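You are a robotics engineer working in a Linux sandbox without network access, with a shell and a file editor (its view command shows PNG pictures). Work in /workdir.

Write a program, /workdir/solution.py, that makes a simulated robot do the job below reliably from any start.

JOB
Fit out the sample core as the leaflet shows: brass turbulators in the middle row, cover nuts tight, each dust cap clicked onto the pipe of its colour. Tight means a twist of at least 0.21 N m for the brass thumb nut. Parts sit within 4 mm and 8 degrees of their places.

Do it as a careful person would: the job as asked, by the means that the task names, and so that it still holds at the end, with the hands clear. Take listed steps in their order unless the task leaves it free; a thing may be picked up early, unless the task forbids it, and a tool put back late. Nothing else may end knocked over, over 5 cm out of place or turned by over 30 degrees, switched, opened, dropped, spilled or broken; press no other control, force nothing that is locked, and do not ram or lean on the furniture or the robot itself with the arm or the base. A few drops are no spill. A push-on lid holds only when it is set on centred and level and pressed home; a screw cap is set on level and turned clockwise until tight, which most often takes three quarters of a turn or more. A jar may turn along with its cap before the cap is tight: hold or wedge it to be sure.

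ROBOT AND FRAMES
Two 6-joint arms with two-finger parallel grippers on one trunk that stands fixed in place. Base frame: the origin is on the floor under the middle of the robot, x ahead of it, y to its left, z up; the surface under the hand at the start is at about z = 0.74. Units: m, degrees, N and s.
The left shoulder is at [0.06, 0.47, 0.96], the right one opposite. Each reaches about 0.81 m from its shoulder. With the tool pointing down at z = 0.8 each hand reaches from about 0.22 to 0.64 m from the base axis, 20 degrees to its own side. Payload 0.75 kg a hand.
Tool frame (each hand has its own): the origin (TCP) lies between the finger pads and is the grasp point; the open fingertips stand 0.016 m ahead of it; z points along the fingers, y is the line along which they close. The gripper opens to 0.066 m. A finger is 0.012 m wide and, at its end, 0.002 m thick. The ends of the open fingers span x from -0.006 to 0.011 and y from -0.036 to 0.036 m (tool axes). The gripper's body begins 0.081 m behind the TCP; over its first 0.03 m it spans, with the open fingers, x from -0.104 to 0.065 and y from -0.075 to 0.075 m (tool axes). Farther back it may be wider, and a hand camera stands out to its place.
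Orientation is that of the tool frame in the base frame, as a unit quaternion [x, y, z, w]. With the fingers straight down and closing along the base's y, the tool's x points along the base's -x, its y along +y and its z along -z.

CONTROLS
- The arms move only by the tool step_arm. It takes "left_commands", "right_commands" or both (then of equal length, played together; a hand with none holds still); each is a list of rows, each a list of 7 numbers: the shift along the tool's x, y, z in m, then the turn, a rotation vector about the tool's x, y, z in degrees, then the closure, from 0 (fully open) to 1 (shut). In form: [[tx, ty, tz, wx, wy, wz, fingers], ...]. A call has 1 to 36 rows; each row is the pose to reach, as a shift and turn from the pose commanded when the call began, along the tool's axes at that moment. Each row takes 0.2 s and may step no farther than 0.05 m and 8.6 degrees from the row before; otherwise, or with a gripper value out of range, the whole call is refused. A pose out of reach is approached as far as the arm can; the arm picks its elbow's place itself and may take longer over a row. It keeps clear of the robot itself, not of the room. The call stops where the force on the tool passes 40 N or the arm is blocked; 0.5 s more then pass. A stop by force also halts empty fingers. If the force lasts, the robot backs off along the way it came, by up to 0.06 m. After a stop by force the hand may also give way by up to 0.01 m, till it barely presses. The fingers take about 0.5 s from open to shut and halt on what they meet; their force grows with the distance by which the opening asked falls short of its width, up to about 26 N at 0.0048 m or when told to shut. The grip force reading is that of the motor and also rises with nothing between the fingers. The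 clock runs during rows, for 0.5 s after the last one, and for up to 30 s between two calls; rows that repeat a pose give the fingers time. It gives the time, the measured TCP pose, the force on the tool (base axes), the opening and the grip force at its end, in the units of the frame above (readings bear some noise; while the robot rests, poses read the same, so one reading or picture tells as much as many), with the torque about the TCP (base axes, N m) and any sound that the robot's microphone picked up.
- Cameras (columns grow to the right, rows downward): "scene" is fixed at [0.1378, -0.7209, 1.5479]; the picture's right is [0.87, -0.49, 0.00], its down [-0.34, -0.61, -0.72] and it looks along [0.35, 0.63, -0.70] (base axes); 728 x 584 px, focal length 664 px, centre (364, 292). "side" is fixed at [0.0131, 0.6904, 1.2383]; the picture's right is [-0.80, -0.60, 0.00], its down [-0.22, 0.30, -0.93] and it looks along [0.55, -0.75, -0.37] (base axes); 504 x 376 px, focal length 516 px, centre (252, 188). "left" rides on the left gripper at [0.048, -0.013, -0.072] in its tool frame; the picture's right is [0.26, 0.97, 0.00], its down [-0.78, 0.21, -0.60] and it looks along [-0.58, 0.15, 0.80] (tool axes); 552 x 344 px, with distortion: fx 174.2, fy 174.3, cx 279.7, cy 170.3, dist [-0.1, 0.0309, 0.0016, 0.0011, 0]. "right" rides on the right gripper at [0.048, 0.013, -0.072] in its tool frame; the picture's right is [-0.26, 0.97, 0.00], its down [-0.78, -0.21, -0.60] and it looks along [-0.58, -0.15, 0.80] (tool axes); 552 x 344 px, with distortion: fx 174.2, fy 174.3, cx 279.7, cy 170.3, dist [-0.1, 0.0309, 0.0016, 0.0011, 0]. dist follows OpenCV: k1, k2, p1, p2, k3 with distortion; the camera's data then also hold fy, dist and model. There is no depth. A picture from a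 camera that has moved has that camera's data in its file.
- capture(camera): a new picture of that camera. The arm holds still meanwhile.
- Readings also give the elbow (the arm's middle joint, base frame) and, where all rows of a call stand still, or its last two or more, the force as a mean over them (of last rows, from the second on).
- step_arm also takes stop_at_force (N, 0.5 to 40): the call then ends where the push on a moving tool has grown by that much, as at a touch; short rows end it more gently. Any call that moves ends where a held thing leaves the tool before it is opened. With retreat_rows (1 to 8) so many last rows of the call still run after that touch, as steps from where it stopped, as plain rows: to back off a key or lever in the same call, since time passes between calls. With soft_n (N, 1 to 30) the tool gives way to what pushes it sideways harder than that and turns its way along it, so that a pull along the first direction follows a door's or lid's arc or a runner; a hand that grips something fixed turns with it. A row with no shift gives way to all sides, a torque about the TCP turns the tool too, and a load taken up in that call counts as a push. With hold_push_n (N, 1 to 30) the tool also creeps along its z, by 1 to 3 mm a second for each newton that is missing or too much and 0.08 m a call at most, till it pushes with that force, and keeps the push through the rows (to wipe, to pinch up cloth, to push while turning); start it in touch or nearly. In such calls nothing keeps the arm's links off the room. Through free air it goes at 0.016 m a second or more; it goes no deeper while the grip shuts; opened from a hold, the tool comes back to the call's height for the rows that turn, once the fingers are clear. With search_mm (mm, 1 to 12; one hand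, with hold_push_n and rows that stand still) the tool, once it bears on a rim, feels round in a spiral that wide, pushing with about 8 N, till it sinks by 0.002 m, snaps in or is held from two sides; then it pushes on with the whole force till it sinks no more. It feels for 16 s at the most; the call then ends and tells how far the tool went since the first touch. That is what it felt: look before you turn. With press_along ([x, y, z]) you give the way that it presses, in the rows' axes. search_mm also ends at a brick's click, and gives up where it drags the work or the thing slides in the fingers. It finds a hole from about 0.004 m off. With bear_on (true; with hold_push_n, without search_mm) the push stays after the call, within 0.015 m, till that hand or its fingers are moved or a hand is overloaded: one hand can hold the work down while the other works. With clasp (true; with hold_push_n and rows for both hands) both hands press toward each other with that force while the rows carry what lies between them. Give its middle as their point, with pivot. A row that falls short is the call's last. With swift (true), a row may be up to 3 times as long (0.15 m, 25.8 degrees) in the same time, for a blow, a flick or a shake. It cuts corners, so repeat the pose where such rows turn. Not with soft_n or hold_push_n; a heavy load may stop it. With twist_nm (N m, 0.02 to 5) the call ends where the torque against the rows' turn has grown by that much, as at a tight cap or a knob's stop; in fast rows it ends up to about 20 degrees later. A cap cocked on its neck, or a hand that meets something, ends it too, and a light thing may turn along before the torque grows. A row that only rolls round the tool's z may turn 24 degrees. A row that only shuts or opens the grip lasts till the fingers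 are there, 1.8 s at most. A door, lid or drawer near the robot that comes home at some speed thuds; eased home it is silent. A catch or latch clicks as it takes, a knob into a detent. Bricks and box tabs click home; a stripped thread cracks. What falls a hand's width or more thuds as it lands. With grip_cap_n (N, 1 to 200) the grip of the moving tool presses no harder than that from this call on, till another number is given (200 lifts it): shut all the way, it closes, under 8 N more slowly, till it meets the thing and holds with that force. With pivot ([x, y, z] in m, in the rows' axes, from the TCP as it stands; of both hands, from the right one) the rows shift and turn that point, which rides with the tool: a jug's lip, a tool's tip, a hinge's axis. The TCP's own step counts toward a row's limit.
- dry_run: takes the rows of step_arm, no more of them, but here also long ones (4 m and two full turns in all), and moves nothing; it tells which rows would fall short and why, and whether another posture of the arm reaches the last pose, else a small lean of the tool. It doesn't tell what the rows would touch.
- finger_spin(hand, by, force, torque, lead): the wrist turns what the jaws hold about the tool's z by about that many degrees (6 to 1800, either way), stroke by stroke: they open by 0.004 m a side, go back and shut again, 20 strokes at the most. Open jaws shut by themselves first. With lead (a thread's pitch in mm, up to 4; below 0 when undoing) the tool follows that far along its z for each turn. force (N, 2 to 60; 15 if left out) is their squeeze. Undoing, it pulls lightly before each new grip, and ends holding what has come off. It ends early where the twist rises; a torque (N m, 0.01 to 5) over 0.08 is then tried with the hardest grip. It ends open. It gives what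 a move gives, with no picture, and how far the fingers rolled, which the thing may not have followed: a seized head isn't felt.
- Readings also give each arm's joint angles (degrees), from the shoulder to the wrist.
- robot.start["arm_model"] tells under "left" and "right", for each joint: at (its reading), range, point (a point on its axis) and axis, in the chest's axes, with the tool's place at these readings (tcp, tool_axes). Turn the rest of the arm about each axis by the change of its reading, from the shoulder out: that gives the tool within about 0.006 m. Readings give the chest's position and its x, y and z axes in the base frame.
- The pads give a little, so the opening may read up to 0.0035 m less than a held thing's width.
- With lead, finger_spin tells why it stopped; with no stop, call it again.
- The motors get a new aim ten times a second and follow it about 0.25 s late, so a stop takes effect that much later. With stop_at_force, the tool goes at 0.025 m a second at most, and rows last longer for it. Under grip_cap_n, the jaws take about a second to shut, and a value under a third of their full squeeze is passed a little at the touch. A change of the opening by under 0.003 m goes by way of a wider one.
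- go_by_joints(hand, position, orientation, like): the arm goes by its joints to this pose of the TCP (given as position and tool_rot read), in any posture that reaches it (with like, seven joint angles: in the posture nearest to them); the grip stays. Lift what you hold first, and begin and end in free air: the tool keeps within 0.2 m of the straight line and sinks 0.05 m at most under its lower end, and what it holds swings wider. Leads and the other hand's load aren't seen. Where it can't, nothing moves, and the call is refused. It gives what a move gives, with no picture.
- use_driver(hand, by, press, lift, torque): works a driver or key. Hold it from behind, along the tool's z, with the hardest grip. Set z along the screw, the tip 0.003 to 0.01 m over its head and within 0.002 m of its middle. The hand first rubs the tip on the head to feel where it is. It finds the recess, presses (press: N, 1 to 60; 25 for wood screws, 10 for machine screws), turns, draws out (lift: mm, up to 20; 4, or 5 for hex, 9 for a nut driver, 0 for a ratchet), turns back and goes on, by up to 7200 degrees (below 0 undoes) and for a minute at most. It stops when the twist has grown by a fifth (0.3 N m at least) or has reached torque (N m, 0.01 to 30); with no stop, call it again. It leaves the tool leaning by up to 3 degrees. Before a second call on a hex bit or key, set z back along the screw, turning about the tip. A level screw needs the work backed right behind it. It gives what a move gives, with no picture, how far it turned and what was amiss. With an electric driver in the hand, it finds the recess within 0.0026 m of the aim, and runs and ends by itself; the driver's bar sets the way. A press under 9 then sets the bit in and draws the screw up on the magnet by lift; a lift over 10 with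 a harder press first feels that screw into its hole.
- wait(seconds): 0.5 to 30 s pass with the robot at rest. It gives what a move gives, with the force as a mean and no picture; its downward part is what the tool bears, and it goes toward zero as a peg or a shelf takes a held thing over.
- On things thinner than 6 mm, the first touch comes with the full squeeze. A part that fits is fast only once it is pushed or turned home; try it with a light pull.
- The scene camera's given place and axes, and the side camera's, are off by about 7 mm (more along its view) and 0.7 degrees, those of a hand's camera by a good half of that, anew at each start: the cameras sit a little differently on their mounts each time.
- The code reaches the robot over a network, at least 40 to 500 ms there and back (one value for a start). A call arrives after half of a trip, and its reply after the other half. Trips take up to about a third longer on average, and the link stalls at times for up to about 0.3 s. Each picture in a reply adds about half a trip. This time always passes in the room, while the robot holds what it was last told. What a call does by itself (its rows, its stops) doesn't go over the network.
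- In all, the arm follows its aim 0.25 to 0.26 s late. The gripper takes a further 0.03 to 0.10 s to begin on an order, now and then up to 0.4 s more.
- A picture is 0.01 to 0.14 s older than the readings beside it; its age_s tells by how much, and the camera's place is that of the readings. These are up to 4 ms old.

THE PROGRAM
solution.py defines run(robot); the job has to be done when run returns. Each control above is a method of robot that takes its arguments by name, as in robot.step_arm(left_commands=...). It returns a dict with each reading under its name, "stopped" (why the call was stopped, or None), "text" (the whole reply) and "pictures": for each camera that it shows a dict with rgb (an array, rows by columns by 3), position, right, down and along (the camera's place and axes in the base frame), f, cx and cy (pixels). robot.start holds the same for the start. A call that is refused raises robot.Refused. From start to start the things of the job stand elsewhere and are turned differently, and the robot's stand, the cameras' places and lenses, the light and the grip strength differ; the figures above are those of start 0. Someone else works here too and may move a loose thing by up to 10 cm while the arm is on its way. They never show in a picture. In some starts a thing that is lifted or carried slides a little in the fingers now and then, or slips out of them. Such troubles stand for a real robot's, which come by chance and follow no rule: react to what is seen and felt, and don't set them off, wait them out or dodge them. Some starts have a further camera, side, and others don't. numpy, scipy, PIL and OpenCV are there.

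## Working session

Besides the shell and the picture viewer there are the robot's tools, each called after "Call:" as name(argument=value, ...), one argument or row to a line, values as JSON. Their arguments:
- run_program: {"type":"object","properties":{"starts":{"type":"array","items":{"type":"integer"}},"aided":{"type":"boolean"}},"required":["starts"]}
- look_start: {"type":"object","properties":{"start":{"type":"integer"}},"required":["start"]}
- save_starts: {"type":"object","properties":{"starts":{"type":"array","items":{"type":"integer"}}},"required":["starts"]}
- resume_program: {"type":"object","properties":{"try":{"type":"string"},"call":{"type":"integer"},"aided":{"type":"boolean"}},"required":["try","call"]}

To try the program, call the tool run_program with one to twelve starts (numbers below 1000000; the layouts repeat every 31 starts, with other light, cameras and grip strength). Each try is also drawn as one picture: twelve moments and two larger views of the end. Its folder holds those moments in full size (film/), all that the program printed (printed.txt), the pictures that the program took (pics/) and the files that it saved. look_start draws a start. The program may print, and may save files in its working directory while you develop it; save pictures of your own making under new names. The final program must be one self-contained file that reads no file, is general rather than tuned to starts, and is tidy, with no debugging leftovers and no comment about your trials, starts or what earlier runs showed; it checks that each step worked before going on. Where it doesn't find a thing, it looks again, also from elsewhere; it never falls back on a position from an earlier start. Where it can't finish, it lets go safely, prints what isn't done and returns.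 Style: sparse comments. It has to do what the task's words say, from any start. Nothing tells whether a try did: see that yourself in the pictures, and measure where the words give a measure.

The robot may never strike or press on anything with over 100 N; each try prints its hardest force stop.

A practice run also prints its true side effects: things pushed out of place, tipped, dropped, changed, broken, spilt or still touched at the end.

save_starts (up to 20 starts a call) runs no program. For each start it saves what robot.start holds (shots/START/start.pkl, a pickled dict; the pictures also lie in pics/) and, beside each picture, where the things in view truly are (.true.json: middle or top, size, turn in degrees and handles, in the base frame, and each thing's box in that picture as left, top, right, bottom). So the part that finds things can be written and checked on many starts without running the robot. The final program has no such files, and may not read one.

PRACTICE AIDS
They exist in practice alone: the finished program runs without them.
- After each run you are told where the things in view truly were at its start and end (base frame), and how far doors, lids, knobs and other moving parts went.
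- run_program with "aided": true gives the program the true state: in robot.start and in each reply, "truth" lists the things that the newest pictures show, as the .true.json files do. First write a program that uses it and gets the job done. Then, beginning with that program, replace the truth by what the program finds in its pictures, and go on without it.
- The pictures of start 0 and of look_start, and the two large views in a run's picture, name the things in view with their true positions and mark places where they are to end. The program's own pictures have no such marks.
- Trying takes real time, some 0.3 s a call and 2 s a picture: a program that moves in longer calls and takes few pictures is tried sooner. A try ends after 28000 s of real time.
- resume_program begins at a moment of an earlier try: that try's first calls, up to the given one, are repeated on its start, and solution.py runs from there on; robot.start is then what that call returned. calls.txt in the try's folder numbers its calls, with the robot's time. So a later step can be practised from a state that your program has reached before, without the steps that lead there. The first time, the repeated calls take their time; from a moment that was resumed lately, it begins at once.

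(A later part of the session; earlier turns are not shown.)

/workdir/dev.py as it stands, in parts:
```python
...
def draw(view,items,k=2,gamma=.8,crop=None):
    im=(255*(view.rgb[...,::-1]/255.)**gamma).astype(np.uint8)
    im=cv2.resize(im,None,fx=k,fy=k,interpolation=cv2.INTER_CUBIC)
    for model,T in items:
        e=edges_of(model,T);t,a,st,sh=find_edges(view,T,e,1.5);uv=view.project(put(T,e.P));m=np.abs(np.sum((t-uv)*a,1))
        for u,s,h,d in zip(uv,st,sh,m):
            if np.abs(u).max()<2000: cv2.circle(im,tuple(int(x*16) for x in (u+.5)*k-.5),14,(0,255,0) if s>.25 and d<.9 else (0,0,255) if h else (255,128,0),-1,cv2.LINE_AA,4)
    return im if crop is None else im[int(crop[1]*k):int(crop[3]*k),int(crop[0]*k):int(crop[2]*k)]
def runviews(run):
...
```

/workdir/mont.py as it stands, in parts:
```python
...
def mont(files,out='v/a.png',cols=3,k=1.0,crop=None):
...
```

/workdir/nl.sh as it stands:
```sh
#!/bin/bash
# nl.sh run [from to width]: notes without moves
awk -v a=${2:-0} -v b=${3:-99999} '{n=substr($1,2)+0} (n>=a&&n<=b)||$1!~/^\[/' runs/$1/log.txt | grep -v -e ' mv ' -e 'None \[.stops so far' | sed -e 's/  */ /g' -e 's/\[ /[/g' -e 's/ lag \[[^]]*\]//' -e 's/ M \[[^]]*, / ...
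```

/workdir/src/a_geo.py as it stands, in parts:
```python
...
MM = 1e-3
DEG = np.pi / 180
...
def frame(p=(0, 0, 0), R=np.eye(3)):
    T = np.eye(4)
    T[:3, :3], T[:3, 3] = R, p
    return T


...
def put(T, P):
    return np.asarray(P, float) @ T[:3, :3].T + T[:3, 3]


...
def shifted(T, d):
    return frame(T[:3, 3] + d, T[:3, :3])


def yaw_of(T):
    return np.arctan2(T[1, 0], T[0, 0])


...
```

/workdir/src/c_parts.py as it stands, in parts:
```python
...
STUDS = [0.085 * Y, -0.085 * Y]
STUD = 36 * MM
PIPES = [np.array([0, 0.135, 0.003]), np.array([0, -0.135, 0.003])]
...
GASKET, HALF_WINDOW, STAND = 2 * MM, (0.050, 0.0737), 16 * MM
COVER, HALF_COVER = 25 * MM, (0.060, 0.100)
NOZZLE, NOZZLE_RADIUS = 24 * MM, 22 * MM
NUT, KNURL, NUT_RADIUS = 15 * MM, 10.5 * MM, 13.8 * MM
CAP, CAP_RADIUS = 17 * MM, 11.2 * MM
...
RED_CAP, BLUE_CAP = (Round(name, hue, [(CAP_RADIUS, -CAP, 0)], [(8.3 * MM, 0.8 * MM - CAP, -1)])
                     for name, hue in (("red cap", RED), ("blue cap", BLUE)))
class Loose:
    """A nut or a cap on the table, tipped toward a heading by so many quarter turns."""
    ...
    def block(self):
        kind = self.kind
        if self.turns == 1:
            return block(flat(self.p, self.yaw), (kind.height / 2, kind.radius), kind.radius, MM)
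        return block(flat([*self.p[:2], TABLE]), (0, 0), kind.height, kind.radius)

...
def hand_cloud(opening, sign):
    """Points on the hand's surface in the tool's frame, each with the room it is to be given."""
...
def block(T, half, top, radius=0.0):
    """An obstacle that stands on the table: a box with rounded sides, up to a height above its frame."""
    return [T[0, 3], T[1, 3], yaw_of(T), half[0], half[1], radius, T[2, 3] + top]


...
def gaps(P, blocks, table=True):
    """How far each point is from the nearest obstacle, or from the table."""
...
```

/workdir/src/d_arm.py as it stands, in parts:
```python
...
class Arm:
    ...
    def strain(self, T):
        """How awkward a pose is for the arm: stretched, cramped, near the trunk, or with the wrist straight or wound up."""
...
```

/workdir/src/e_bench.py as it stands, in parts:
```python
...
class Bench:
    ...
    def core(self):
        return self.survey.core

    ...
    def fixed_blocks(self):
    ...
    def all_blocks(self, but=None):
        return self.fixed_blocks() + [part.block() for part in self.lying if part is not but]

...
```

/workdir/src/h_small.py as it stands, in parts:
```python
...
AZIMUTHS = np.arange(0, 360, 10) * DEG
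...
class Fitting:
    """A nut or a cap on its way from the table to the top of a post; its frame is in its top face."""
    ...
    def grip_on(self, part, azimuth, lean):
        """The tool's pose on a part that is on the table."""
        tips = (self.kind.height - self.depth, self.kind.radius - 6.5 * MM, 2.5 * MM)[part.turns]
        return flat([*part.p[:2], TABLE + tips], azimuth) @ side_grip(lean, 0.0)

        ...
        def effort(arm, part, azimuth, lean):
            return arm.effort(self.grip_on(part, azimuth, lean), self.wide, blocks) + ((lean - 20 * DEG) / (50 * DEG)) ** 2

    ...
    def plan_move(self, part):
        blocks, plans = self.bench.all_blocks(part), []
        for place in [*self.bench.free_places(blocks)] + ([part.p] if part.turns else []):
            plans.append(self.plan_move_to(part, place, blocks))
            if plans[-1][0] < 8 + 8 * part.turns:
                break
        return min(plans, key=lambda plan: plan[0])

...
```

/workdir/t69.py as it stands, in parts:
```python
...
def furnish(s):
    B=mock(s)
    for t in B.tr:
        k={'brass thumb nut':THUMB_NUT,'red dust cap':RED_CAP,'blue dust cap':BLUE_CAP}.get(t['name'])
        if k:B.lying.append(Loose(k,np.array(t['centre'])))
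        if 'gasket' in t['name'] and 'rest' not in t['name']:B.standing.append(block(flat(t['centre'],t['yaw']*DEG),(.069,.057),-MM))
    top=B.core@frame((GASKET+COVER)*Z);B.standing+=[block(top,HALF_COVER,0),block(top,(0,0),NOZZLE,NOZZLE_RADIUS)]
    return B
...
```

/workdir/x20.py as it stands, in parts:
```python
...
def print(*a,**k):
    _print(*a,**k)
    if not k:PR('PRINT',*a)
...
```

Call:
resume_program(
  try="040_start19",
  call=776,
  aided=true,
)

```text
start 19: the program ran to its end; ended at 1608 s after 63 calls; force stops 0; side effects: hx cap1 is still touched; picture: runs/041_start19/film.png
truly, at the start (base frame, m): steel turbulator middle [0.385, 0.226, 0.786], turned -75.0 degrees; steel turbulator middle [0.417, 0.152, 0.786], turned -66.0 degrees; steel turbulator middle [0.427, 0.244, 0.786], turned -57.0 degrees; steel turbulator middle [0.443, 0.207, 0.786], turned -75.0 degrees; steel turbulator middle [0.485, 0.226, 0.786], turned -66.0 degrees; steel turbulator middle [0.501, 0.189, 0.786], turned -57.0 degrees; steel turbulator middle [0.512, 0.281, 0.786], turned -75.0 degrees; steel turbulator middle [0.528, 0.244, 0.786], turned -66.0 degrees; brass turbulator middle [0.401, 0.189, 0.786], turned -57.0 degrees; brass turbulator middle [0.459, 0.171, 0.786], turned -75.0 degrees; brass turbulator middle [0.469, 0.262, 0.786], turned -66.0 degrees; header gasket middle [0.39, -0.348, 0.757], turned -58.0 degrees; header cover middle [0.669, -0.359, 0.765], turned -102.0 degrees; brass thumb nut middle [0.442, -0.091, 0.747], turned -84.0 degrees; brass thumb nut middle [0.346, -0.064, 0.747], turned -77.0 degrees; red dust cap middle [0.466, 0.073, 0.748], turned -67.0 degrees
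truly, at the end (base frame, m): steel turbulator middle [0.504, -0.051, 0.788], turned -70.0 degrees; steel turbulator middle [0.505, -0.088, 0.788], turned -74.0 degrees; steel turbulator middle [0.567, -0.05, 0.788], turned -40.0 degrees; steel turbulator middle [0.568, -0.012, 0.788], turned -58.0 degrees; steel turbulator middle [0.503, -0.126, 0.788], turned -68.0 degrees; steel turbulator middle [0.503, -0.012, 0.788], turned -64.0 degrees; steel turbulator middle [0.566, -0.126, 0.788], turned 88.0 degrees; steel turbulator middle [0.568, -0.089, 0.788], turned -57.0 degrees; brass turbulator middle [0.535, -0.031, 0.788], turned -35.0 degrees; brass turbulator middle [0.535, -0.071, 0.788], turned -71.0 degrees; brass turbulator middle [0.535, -0.107, 0.788], turned -67.0 degrees; header gasket middle [0.535, -0.071, 0.813], turned -90.0 degrees; header cover middle [0.536, -0.069, 0.839], turned -90.0 degrees; brass thumb nut middle [0.535, 0.015, 0.847], turned -60.0 degrees; brass thumb nut middle [0.535, -0.155, 0.847], turned -58.0 degrees; red dust cap middle [0.535, 0.065, 0.811], turned -147.0 degrees
```

```bash
cd /workdir; ./nl.sh 041_start19 0 100 150
```

```text
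[5] N up 2 [-0.27 0.04 -0.04] [4.8 1.9 -7. ] op 22.0 
[6] >> step_arm None ['heard: pop']
[7] N up 4 [0.26 0.29 2.81] [5.4 3.5 -1.9] op 22.0 heard: pop
[9] N up 6 [0.24 0.15 3.27] [3.5 1.8 -3.7] op 22.0 
[11] N up 8 [-0.16 0.13 5.91] [0.7 0.8 -3.8] op 22.0 
[13] N up 10 [0.09 -0.04 8.19] [1.7 0.6 -2.8] op 22.0 
[15] N up 12 [0.07 0.07 8.98] [0.8 -0.6 -4.1] op 22.0 
[17] N up 14 [0.55 0.29 13.24] [2.5 1.5 -4.2] op 22.0 
[19] N down [3.27 1.77 13.76] [-4.8 -3.4 3.9] op 22.0 
[21] N push 4 [3.2 1.88 13.69] [2.4 2.2 4.5] op 22.0 
[23] N push 8 [3.16 1.88 13.58] [2.7 1.7 10.8] op 22.0 
[25] N push 12 [3.04 2. 13.47] [-0.2 -0.6 10.8] op 22.0 
[27] N push 16 [3.27 2.14 12.87] [2.6 0.4 13.5] op 22.0 
[28] >> step_arm None ['heard: snap']
[29] N push 20 [-0.5 -0.33 -0.35] [7.1 3.2 6. ] op 21.7 heard: snap
[31] N push 24 [-0.21 -0.45 -0.56] [0.6 0.7 16.6] op 21.6 
[33] N push 0 [-0.27 -0.37 -0.64] [-3.9 -2.3 -4.5] op 21.6 
[35] N up 2 [-0.04 -0.34 -0.81] [6.2 3.9 -5.4] op 21.6 
[36] >> step_arm None ['heard: pop']
[37] N up 4 [0.12 -0.08 2.45] [4.7 2.3 -2.5] op 21.6 heard: pop
[39] N up 6 [0.13 -0.16 2.69] [7. 4.5 -3.1] op 21.6 
[41] N up 8 [0.13 -0.04 5.17] [1.1 1.2 -3.8] op 21.6 
[43] N up 10 [-0.19 0.15 6.9 ] [1.3 -0.6 -4. ] op 21.6 
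[45] N up 12 [-0.28 0.24 8.77] [-1.1 -1. -4. ] op 21.6 
[47] N up 14 [-0.01 -0.15 9.65] [-2.5 0.5 -3.6] op 21.6 
[49] N down [0.31 0.07 9.72] [-1.8 -1.4 3.4] op 21.6 
[51] N push 4 [0.02 -0.04 9.23] [-2.4 -0.8 0.8] op 21.6 
[53] N push 8 [-0.93 -0.54 7.53] [0.8 0.7 2.9] op 21.6 
[55] N push 12 [-1.28 -0.65 4.03] [6.3 3.4 4.5] op 21.6 
[57] N push 16 [-0.95 -0.86 0.49] [4.2 1.6 8.9] op 21.6 
[58] >> step_arm None ['heard: snap']
[59] N push 20 [-0.7 -0.57 -0.57] [5.7 2.9 16.5] op 21.6 heard: snap
[61] N push 24 [-0.65 -0.74 -1. ] [2.4 1.5 18.1] op 21.6 
[63] N push 0 [-0.82 -0.68 -1.03] [-4. -1.3 -3.2] op 22.0 
```

```bash
cd /workdir; ./nl.sh 040_start29 0 900 170 | grep "SIGHT" | grep -v None; python - <<'E'
from t69 import *
L,V=runviews('040_start29')
print(L['core'][:3,3])
ims=[draw(v,[],1.6) for v in V if any(s[0]=='blue cap' for s in v.log.get('sights',[]))][-1:]+[draw(V[-1],[],1.6)]
ims.append(cv2.resize(cv2.imread('shots/29/pics/000_side.png'),None,fx=1.6,fy=1.6))
ims.append(cv2.resize(cv2.imread('shots/29/pics/000_scene.png')[100:450,150:650],None,fx=1.6,fy=1.6))
mont(ims,cols=2)
E
```

```text
[249] SIGHT thumb nut [407.93 -0.28] d 0.30 [57 39 27 37 36 29 21 35 27 17] t0 yaw 0 [-1.93 -2.33] [([400, -2, 747], -100.0, 0)]
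[249] SIGHT thumb nut [463.93 -26.28] d 0.31 [56 38 34 31 30 1 31 24 30 29] t0 yaw -0 [-0.9 -1.47] [([457, -26, 747], 50.0, 0)]
[249] SIGHT red cap [331.93 -44.28] d 0.27 [47 31 -3 7 13 -5 3 1 19 3] t0 yaw 0 [0.15 -1.84] [([327, -44, 748], -95.0, 0)]
[249] SIGHT blue cap [503.93 121.72] d 0.42 [47 39 17 25 33 33 41 37 9 31] t0 yaw -0 [-1.66 -1.47] []
[319] SIGHT thumb nut [406. -2.62] d 0.13 [61 34 -13 0 -16 -16 -12 -3 -23 -12] t0 yaw 0 [-0.97 -0.88] [([400, -2, 747], -100.0, 0)]
[453] SIGHT thumb nut [463.03 -27.75] d 0.12 [28 22 1 -12 -9 -20 -13 -13 -11 4] t0 yaw -0 [-1.36 -1.31] [([457, -26, 747], 50.0, 0)]
[597] SIGHT red cap [332.09 -46.12] d 0.13 [47 31 -33 -21 -19 9 -13 -11 -11 -1] t0 yaw 0 [-1.28 -1.06] [([327, -44, 748], -95.0, 0)]
[ 0.54 -0.02  0.81]
```

View /workdir/v/a.png

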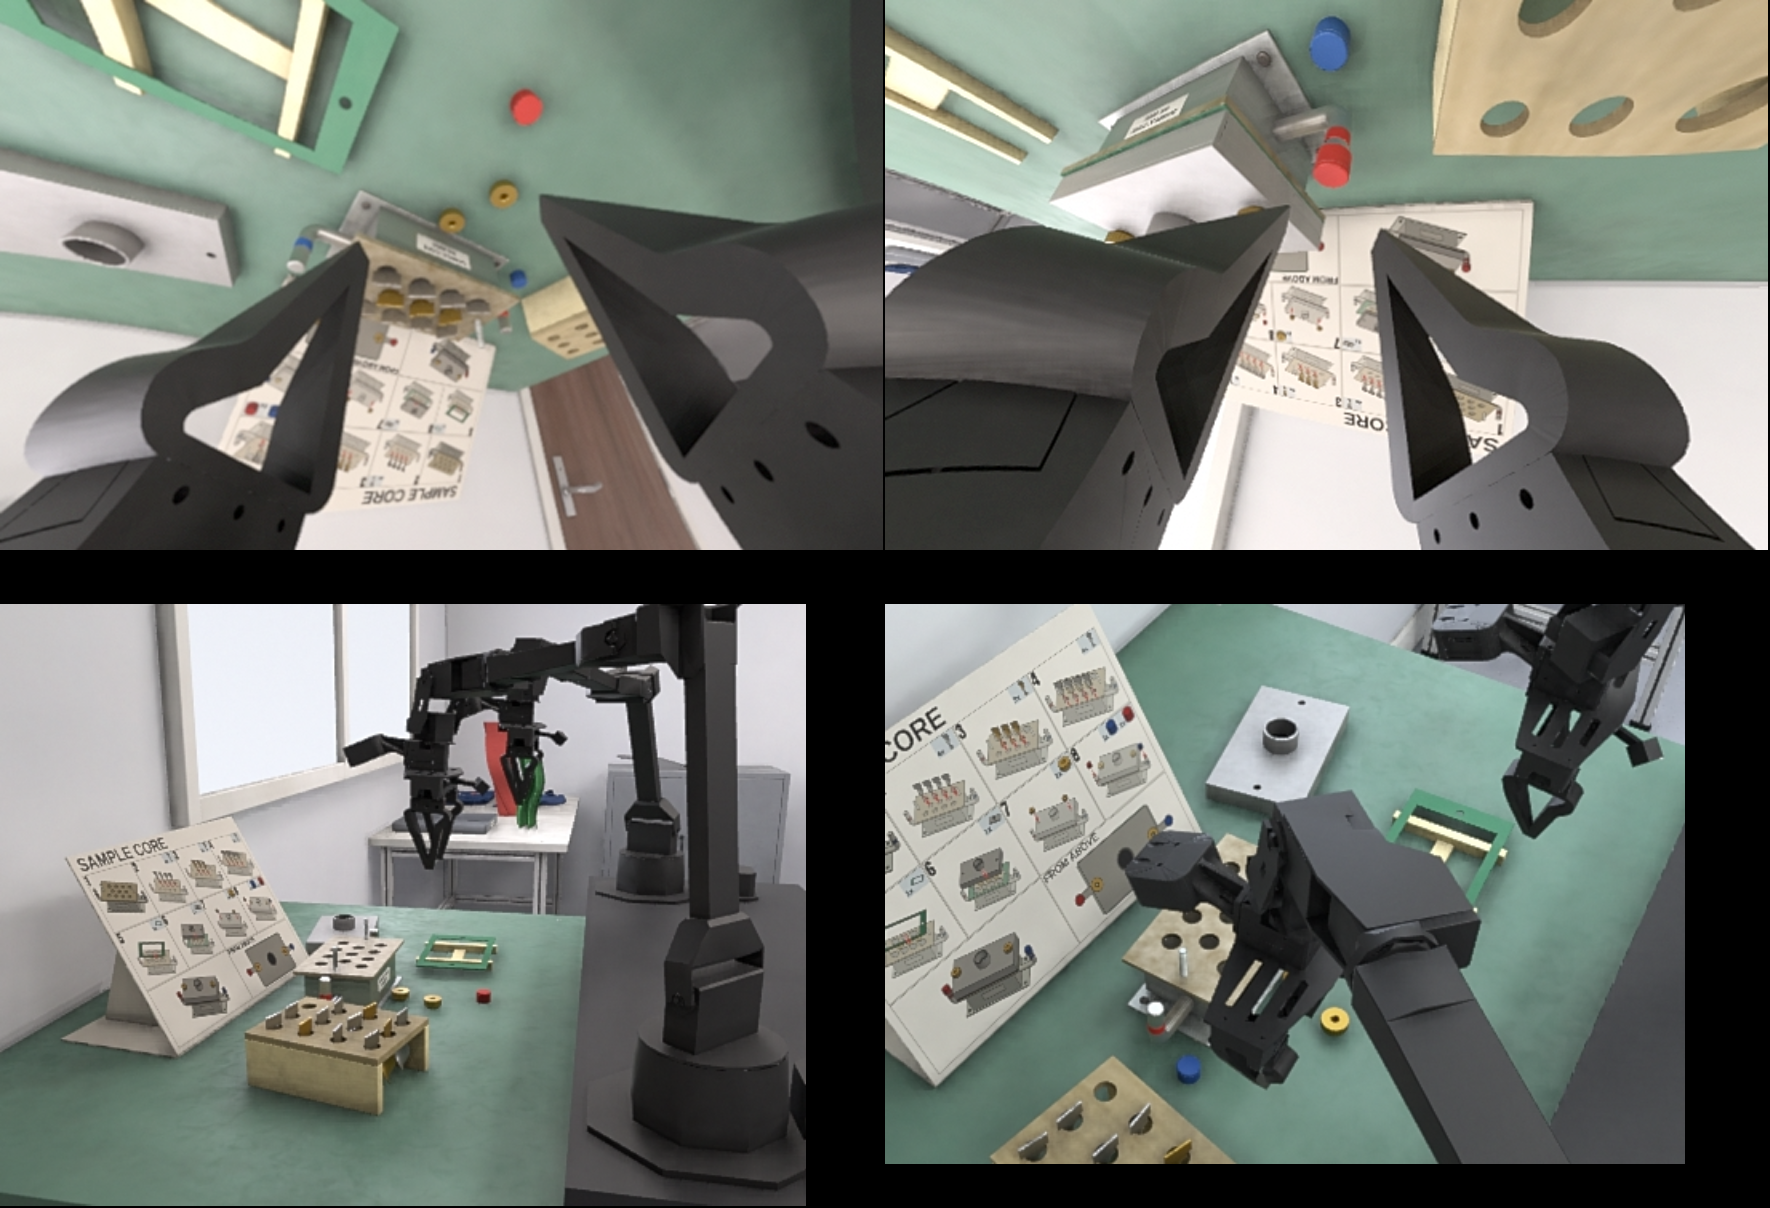

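```bash
cd /workdir; cat > t77.py <<'E'
from t69 import *
L,V=runviews('040_start29');B=furnish(29);B.survey.core=L['core'];B.rack=shifted(B.rack,np.array([.006,0,0]))
B.standing=B.standing[:1];top=B.core@frame((GASKET+COVER)*Z);B.standing+=[block(top,HALF_COVER,0),block(top,(0,0),NOZZLE,NOZZLE_RADIUS)]
B.standing.append(block(frame(put(B.core,PIPES[0])),(0,0),5*MM,CAP_RADIUS));B.standing+=[block(frame(put(B.core,s+STUD*Z)),(0,0),7*MM,NUT_RADIUS) for s in STUDS]
for a in B.arms:a.mount=L['arms'][a.side]['mount']
part=Loose(BLUE_CAP,np.array([.5023,.1203,0]));B.lying=[part];bl=B.all_blocks(part);print(B.core[:3,3],B.rack[:3,3],yaw_of(B.rack)/DEG)
F=Fitting(B,BLUE_CAP,PIPES[1]);F.depth=9*MM
print(F.plan_move(part)[0])
for a in B.arms:
  print(a.side);P,room=hand_cloud(round(F.wide,3),a.sign)
  print('    ',' '.join('%3d'%(az/DEG+.5) for az in AZIMUTHS))
  for lean in np.arange(-45,70,6)*DEG:
    print('%4.0f'%(lean/DEG),' '.join('%3s'%('%.0f'%(10*(gaps(put(T,P),bl)/room).min()) if max(a.strain(T),a.strain(shifted(T,.06*Z)))<25 else '.') for az in AZIMUTHS for T in [F.grip_on(part,az,lean)]))
E
python t77.py
```

```text
[ 0.54 -0.02  0.81] [0.47 0.26 0.81] -12.999999999999998
inf
left
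       0  10  20  30  40  50  60  70  80  90 100 110 120 130 140 150 160 170 180 190 200 210 220 230 240 250 260 270 280 290 300 310 320 330 340 350
 -45   .   .   .   .   .   . -21 -37 -58 -62 -62 -62 -51 -37   . -10 -10  -7  -3 -10 -15 -19 -25   .   .   .   .   .   .   .   .   .   .   .   .   .
 -39   .   .   .   .   .   . -22 -36 -48 -48 -48 -48 -48 -37   .  -7  -3  -3  -7 -11 -14 -19 -24   .   .   .   .   .   .   .   .   .   .   .   .   .
 -33   .   .   .   .   .   . -18 -35 -35 -35 -35 -35 -35 -35   .  -6   3  -4  -8 -11 -15 -19 -25 -30   .   .   .   .   .   .   .   .   .   .   .   .
 -27   .   .   .   .   . -16 -16 -22 -22 -22 -22 -22 -22 -22   .  -3  -1  -6  -9 -10 -15 -18 -25 -31   .   .   .   .   .   .   .   .   .   .   .   .
 -21   .   .   .   . -16 -17 -16 -10 -15 -10 -10 -10 -10 -10   .   .  -5  -7  -9 -10 -15 -19 -25 -29 -27   .   .   .   .   .   .   .   .   .   .   .
 -15   .   .   .   . -16 -18 -12 -12  -9 -14  -5  -1  -4  -4   .   .  -7  -9  -8 -11 -12 -19 -24 -24 -22 -17   .   .   .   .   .   .   .   .   .   .
  -9   . -10 -10 -13 -14 -18 -10 -15  -7 -15 -10  -3   1   .   .   . -10 -10  -9 -10 -13 -19 -22 -20 -16 -11 -11 -14   .   .   .   .   .   .   .   .
  -3  -8 -11 -12 -12 -13 -16 -12 -14 -11 -11 -14  -9  -3   .   .   . -12 -11  -9  -9 -14 -18 -17 -15 -17  -7 -14 -10 -15 -15 -11 -11 -14 -18 -17 -13
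   3  -9 -11 -14 -14 -13 -15 -14  -9 -15  -8 -17 -13 -10   .   .   . -14 -12  -9 -10 -14 -15 -13 -15 -14  -9 -15  -8 -17 -12  -8  -4  -9 -15 -14 -12
   9  -9  -9 -14 -18 -17 -14 -18 -13 -14 -13 -15   .   .   .   .   .   .   . -10 -11 -12 -12 -13 -16 -12 -14 -10 -11 -14  -8  -2   2  -6 -11 -12 -11
  15  -9 -10 -13 -19 -21 -19 -16 -20   .   .   .   .   .   .   .   .   .   .   .   .   . -13 -14 -18 -11 -15  -6 -15  -9  -2   2   0  -1  -7  -9 -10
  21  -8 -11 -12 -20 -24 -24 -21   .   .   .   .   .   .   .   .   .   .   .   .   .   .   . -16 -18 -13 -12 -11 -13  -4  -3  -3  -3  -2  -2  -7  -8
  27  -9 -10 -14 -19 -24 -28   .   .   .   .   .   .   .   .   .   .   .   .   .   .   .   .   . -17 -17 -10 -16 -10 -10  -8  -7  -7  -5  -1  -3  -7
  33  -9 -10 -14 -18 -26 -30   .   .   .   .   .   .   .   .   .   .   .   .   .   .   .   .   . -16 -19 -19 -19 -19 -18 -14 -12 -11  -7  -3  -0  -6
  39  -8 -11 -15 -19 -24   .   .   .   .   .   .   .   .   .   .   .   .   .   .   .   .   .   .   . -27 -28 -28 -25 -24 -24 -15 -14 -10  -5  -0  -3
  45  -6 -11 -14 -19 -25   .   .   .   .   .   .   .   .   .   .   .   .   .   .   .   .   .   .   . -27 -34 -34 -34 -34 -26 -19 -17 -13  -8  -8  -7
  51  -3  -9 -15 -19 -25   .   .   .   .   .   .   .   .   .   .   .   .   .   .   .   .   .   .   .   . -41 -43 -41 -36 -32 -22 -21 -17 -16 -16  -7
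  57   1  -8 -14 -19   .   .   .   .   .   .   .   .   .   .   .   .   .   .   .   .   .   .   .   .   . -41 -46 -46 -42 -33 -26 -25 -24 -24 -20  -7
  63  -1  -4 -12 -19   .   .   .   .   .   .   .   .   .   .   .   .   .   .   .   .   .   .   .   .   . -41 -51 -49 -43 -33 -32 -32 -32 -32 -22  -7
  69 -11 -11 -11   .   .   .   .   .   .   .   .   .   .   .   .   .   .   .   .   .   .   .   .   .   .   . -49 -47 -41 -39 -41 -41 -41 -33 -23 -11
right
       0  10  20  30  40  50  60  70  80  90 100 110 120 130 140 150 160 170 180 190 200 210 220 230 240 250 260 270 280 290 300 310 320 330 340 350
 -45   .   .   .   .   .   .   .   .   .   .   .   .   .   .   .   .   .   .   .   .   .   .   .   .   .   .   .   .   .   .   .   .   .   .   .   .
 -39   .   .   .   .   .   .   .   .   .   .   .   .   .   .   .   .   .   .   .   .   .   .   .   .   .   .   .   .   .   .   .   .   .   .   .   .
 -33   .   .   .   .   .   .   .   .   .   .   .   .   .   .   .   .   .   .   .   .   .   .   .   .   .   .   .   .   .   .   .   .   .   .   .   .
 -27   .   .   .   .   .   .   .   .   .   .   .   .   .   .   .   .   .   .   .   .   .   .   .   .   .   .   .   .   .   .   .   .   .   .   .   .
 -21   .   .   .   .   .   .   .   .   .   .   .   .   .   .   .   .   .   .   .   .   .   .   .   .   .   .   .   .   .   .   .   .   .   .   .   .
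 -15   .   .   .   .   .   .   .   .   .   .   .   .   .   .   .   .   .   .   .   .   .   .   .   .   .   .   .   .   .   .   .   .   .   .   .   .
  -9   .   .   .   .   .   .   .   .   .   .   .   .   .   .   .   .   .   .   .   .   .   .   .   .   .   .   .   .   .   .   .   .   .   .   .   .
  -3   .   .   .   .   .   .   .   .   .   .   .   .   .   .   .   .   .   .   .   .   .   .   .   .   .   .   .   .   .   .   .   .   .   .   .   .
   3   .   .   .   .   .   .   .   .   .   .   .   .   .   .   .   .   .   .   .   .   .   .   .   .   .   .   .   .   .   .   .   .   .   .   .   .
   9   .   .   .   .   .   .   .   .   .   .   .   .   .   .   .   .   .   .   .   .   .   .   .   .   .   .   .   .   .   .   .   .   .   .   .   .
  15   .   .   .   .   .   .   .   .   .   .   .   .   .   .   .   .   .   .   .   .   .   .   .   .   .   .   .   .   .   .   .   .   .   .   .   .
  21   .   .   .   .   .   .   .   .   .   .   .   .   .   .   .   .   .   .   .   .   .   .   .   .   .   .   .   .   .   .   .   .   .   .   .   .
  27   .   .   .   .   .   .   .   .   .   .   .   .   .   .   .   .   .   .   .   .   .   .   .   .   .   .   .   .   .   .   .   .   .   .   .   .
  33   .   .   .   .   .   .   .   .   .   .   .   .   .   .   .   .   .   .   .   .   .   .   .   .   .   .   .   .   .   .   .   .   .   .   .   .
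  39   .   .   .   .   .   .   .   .   .   .   .   .   .   .   .   .   .   .   .   .   .   .   .   .   .   .   .   .   .   .   .   .   .   .   .   .
  45   .   .   .   .   .   .   .   .   .   .   .   .   .   .   .   .   .   .   .   .   .   .   .   .   .   .   .   .   .   .   .   .   .   .   .   .
  51   .   .   .   .   .   .   .   .   .   .   .   .   .   .   .   .   .   .   .   .   .   .   .   .   .   .   .   .   .   .   .   .   .   .   .   .
  57   .   .   .   .   .   .   .   .   .   .   .   .   .   .   .   .   .   .   .   .   .   .   .   .   .   .   .   .   .   .   .   .   .   .   .   .
  63   .   .   .   .   .   .   .   .   .   .   .   .   .   .   .   .   .   .   .   .   .   .   .   .   .   .   .   .   .   .   .   .   .   .   .   .
  69   .   .   .   .   .   .   .   .   .   .   .   .   .   .   .   .   .   .   .   .   .   .   .   .   .   .   .   .   .   .   .   .   .   .   .   .
```

```bash
cd /workdir; cat > t78.py <<'E'
from t69 import *
def full(B):
    B.standing+=[block(frame(put(B.core,s+STUD*Z)),(0,0),7*MM,NUT_RADIUS) for s in STUDS]+[block(frame(put(B.core,PIPES[0])),(0,0),5*MM,CAP_RADIUS)]
def can(B,F,part,fine):
    bl=B.all_blocks(part)
    for lean in sorted(np.arange(-36,64,4.5 if fine else 9)*DEG,key=lambda l:abs(l-.2)):
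        for az in np.arange(0,360,5 if fine else 10)*DEG:
            T=F.grip_on(part,az,lean)
            if any(a.effort(T,F.wide,bl)<np.inf for a in B.arms):return True
    return False
for s in map(int,sys.argv[1:]):
    B=furnish(s);B.lying=[];full(B);F=Fitting(B,BLUE_CAP,PIPES[1]);S=B.standing;print(s,B.core[:2,3],B.rack[:2,3])
    for x in np.arange(.08,-.161,-.015):
        row=''
        for y in np.arange(.24,-.24,-.015):
            p=put(B.core,[x,y,0]);part=Loose(BLUE_CAP,p);B.standing=S
            if gaps(p[None],B.fixed_blocks(),False)[0]<12*MM:row+='#';continue
            F.depth=9*MM;F.wide=.0364
            if can(B,F,part,0):row+='.';continue
            F.depth=5.5*MM;F.wide=.0304
            if can(B,F,part,1):row+='s';continue
            B.standing=S[:1]
            row+='e' if can(B,F,part,1) else 'X'
        print(row,flush=True)
E
(python t78.py 29 > o0.txt & python t78.py 0 > o1.txt; wait); paste o0.txt o1.txt; cat nudge_old.txt
```

```text
29 [ 0.55 -0.02] [0.47 0.26]	0 [ 0.54 -0.07] [0.51 0.23]
.....seXXXXXXXXXXXXXXXXX........	XXXXsssseXXXXXXXXXXXXXXX........
...s.ssse###############........	#XXeeseXX###############........
.....seXX###############X.......	#XXssXXXX###############s.......
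X...eXXXX###############XX......	#XXssXXXX###############X.......
#XX.XeX#X#################......	##X..sX###################....##
####..#####################.....	##Xs..#####################.####
####..#####################.....	##Xs..#####################.####
####XssXX###############X.......	##Xs...eX###############X...####
####s...s###############........	###.....X###############.....###
###......###############........	###s.....###############.....###
###......###############........	###......###############.....###
###.......................######	###..........................###
###.......................######	####..........................##
##........................######	####..........................##
##........................######	#...............................
##........................######	................................
##........................######	................................
    def nudge(self, arm, hole, off):
        """Pushes the tab's nearer end round with the shut fingertips until it lies along its row."""
        blocks, options = self.blocks(hole.p, hole), []
        for lean in np.arange(20, 59, 6) * DEG:
            cost, azimuth = self.best_azimuth(arm, Hole(hole.p + 8 * MM * (np.sign(off) * Y - X)), lean, blocks,
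                                              lambda a: (a / (60 * DEG)) ** 2, lambda _: 6 * MM)
            options.append((cost + (lean / (40 * DEG)) ** 2, lean, azimuth))
        cost, lean, azimuth = min(options, key=lambda option: option[0])
        if cost == np.inf:
            return
        upright = flat(0, azimuth) @ tab_grip(lean)
        tips = put(upright, hand_cloud(0.0, arm.sign)[0])
        tips = tips[(tips[:, 2] < TAB) & (np.linalg.norm(tips, axis=1) < 0.04)]

        def touching(angle, gap):
            end = np.sign(off) * heading(self.along + angle)
            push = np.sign(off) * np.cross(end, Z)
            reach = (tips[tips @ end + LEVER < HALF_TAB] @ push).max()
            return shifted(upright, hole.p + LEVER * end - (reach + MM + gap) * push)

        start, end = touching(off, 5 * MM), touching(0, -PLAY)
        arm.travel(shifted(start, 0.02 * Z), SHEET + TAB + 0.008 if arm.lowest(arm.tool) < FLOOR else FLOOR, 0.0)
        arm.settle(np.zeros(3), start[:3, 3], np.array([13, 6, 1]) * MM, 1.5 * MM, 1)
        arc = [touching(angle, 2 * MM - PLAY) for angle in np.linspace(off, 0, 2 + int(abs(off) / (15 * DEG)))]
        drift = inv(start) @ arm.tool
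        arm.go(*[T @ frame(R=drift[:3, :3]) for T in arc], pace=0.004, hold=1, lag=FELT)
        for _ in range(4):
            miss = put(end, PINCH) - put(arm.tool, PINCH)
            if miss[0] < 0.35 * MM:
                break
            arm.creep(np.r_[0.8 * miss[:2], min(miss[2], 0)])
        arm.creep(-4 * MM * heading(azimuth / 2), hold=0)
        arm.go(shifted(arm.tool, 0.06 * Z), pace=0.02)
        hole.yaw = self.along

    def square(self, arm, hole):
        """Turns a tab along its row, and makes sure that it is there."""
        for _ in range(5):
            off = wrap(hole.yaw - self.along, np.pi)
            if abs(off) > 4.5 * DEG:
                self.nudge(arm, hole, off)
            else:
                arm.go(shifted(arm.tool, 0.03 * Z))
            view = arm.look()
            if not (self.read_tab(view, hole, 18) or self.read_tab(view, hole, 90)):
                raise Trouble("no tab is seen in a tube")
            if abs(wrap(hole.yaw - self.along, np.pi)) <= 4.5 * DEG:
                return
```

```bash
cd /workdir; python - <<'E'
import re,glob,numpy as np
for d in sorted(glob.glob('runs/039_*')+glob.glob('runs/040_*')):
    t=open(d+'/log.txt').read();parts=t.split('DONE Cover')[1].split('DONE Nut')[:2]
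    for p in parts:
        g=[float(x) for x in re.findall(r"op [\d.]+ ([\d.]+) t [\d.]+ \{'twist_nm'",p)]
        first=re.findall(r"NOTE (?:docked|first) .*?\(\[\d+, -?\d+, (\d+)\], (-?\d+)\.0",p)
        st=re.findall(r"NOTE stroke (\d+) (-?\d+) (\w+) ([\d.]+) .*?Mz \[(-?[\d.]+)\] \[\(\[\d+, -?\d+, \d+\], (-?\d+)",p)
        st=[s for s in st if int(s[0])>2000]
        y=[int(s[5]) for s in st]
        print(d[5:],'grip %.1f'%np.median(g),'dock/first',first[-2:],'end-dock %d'%((int(first[-2][1])-y[-1])%360),'yaws',[(v-y[-1]+180)%360-180 for v in y],'Mz %.2f'%np.mean([float(s[4]) for s in st if s[3]=='0.50']),'n',sum(s[3]=='0.50' for s in st))
E
```

```text
Traceback (most recent call last):
  File "<stdin>", line 10, in <module>
IndexError: list index out of range
```

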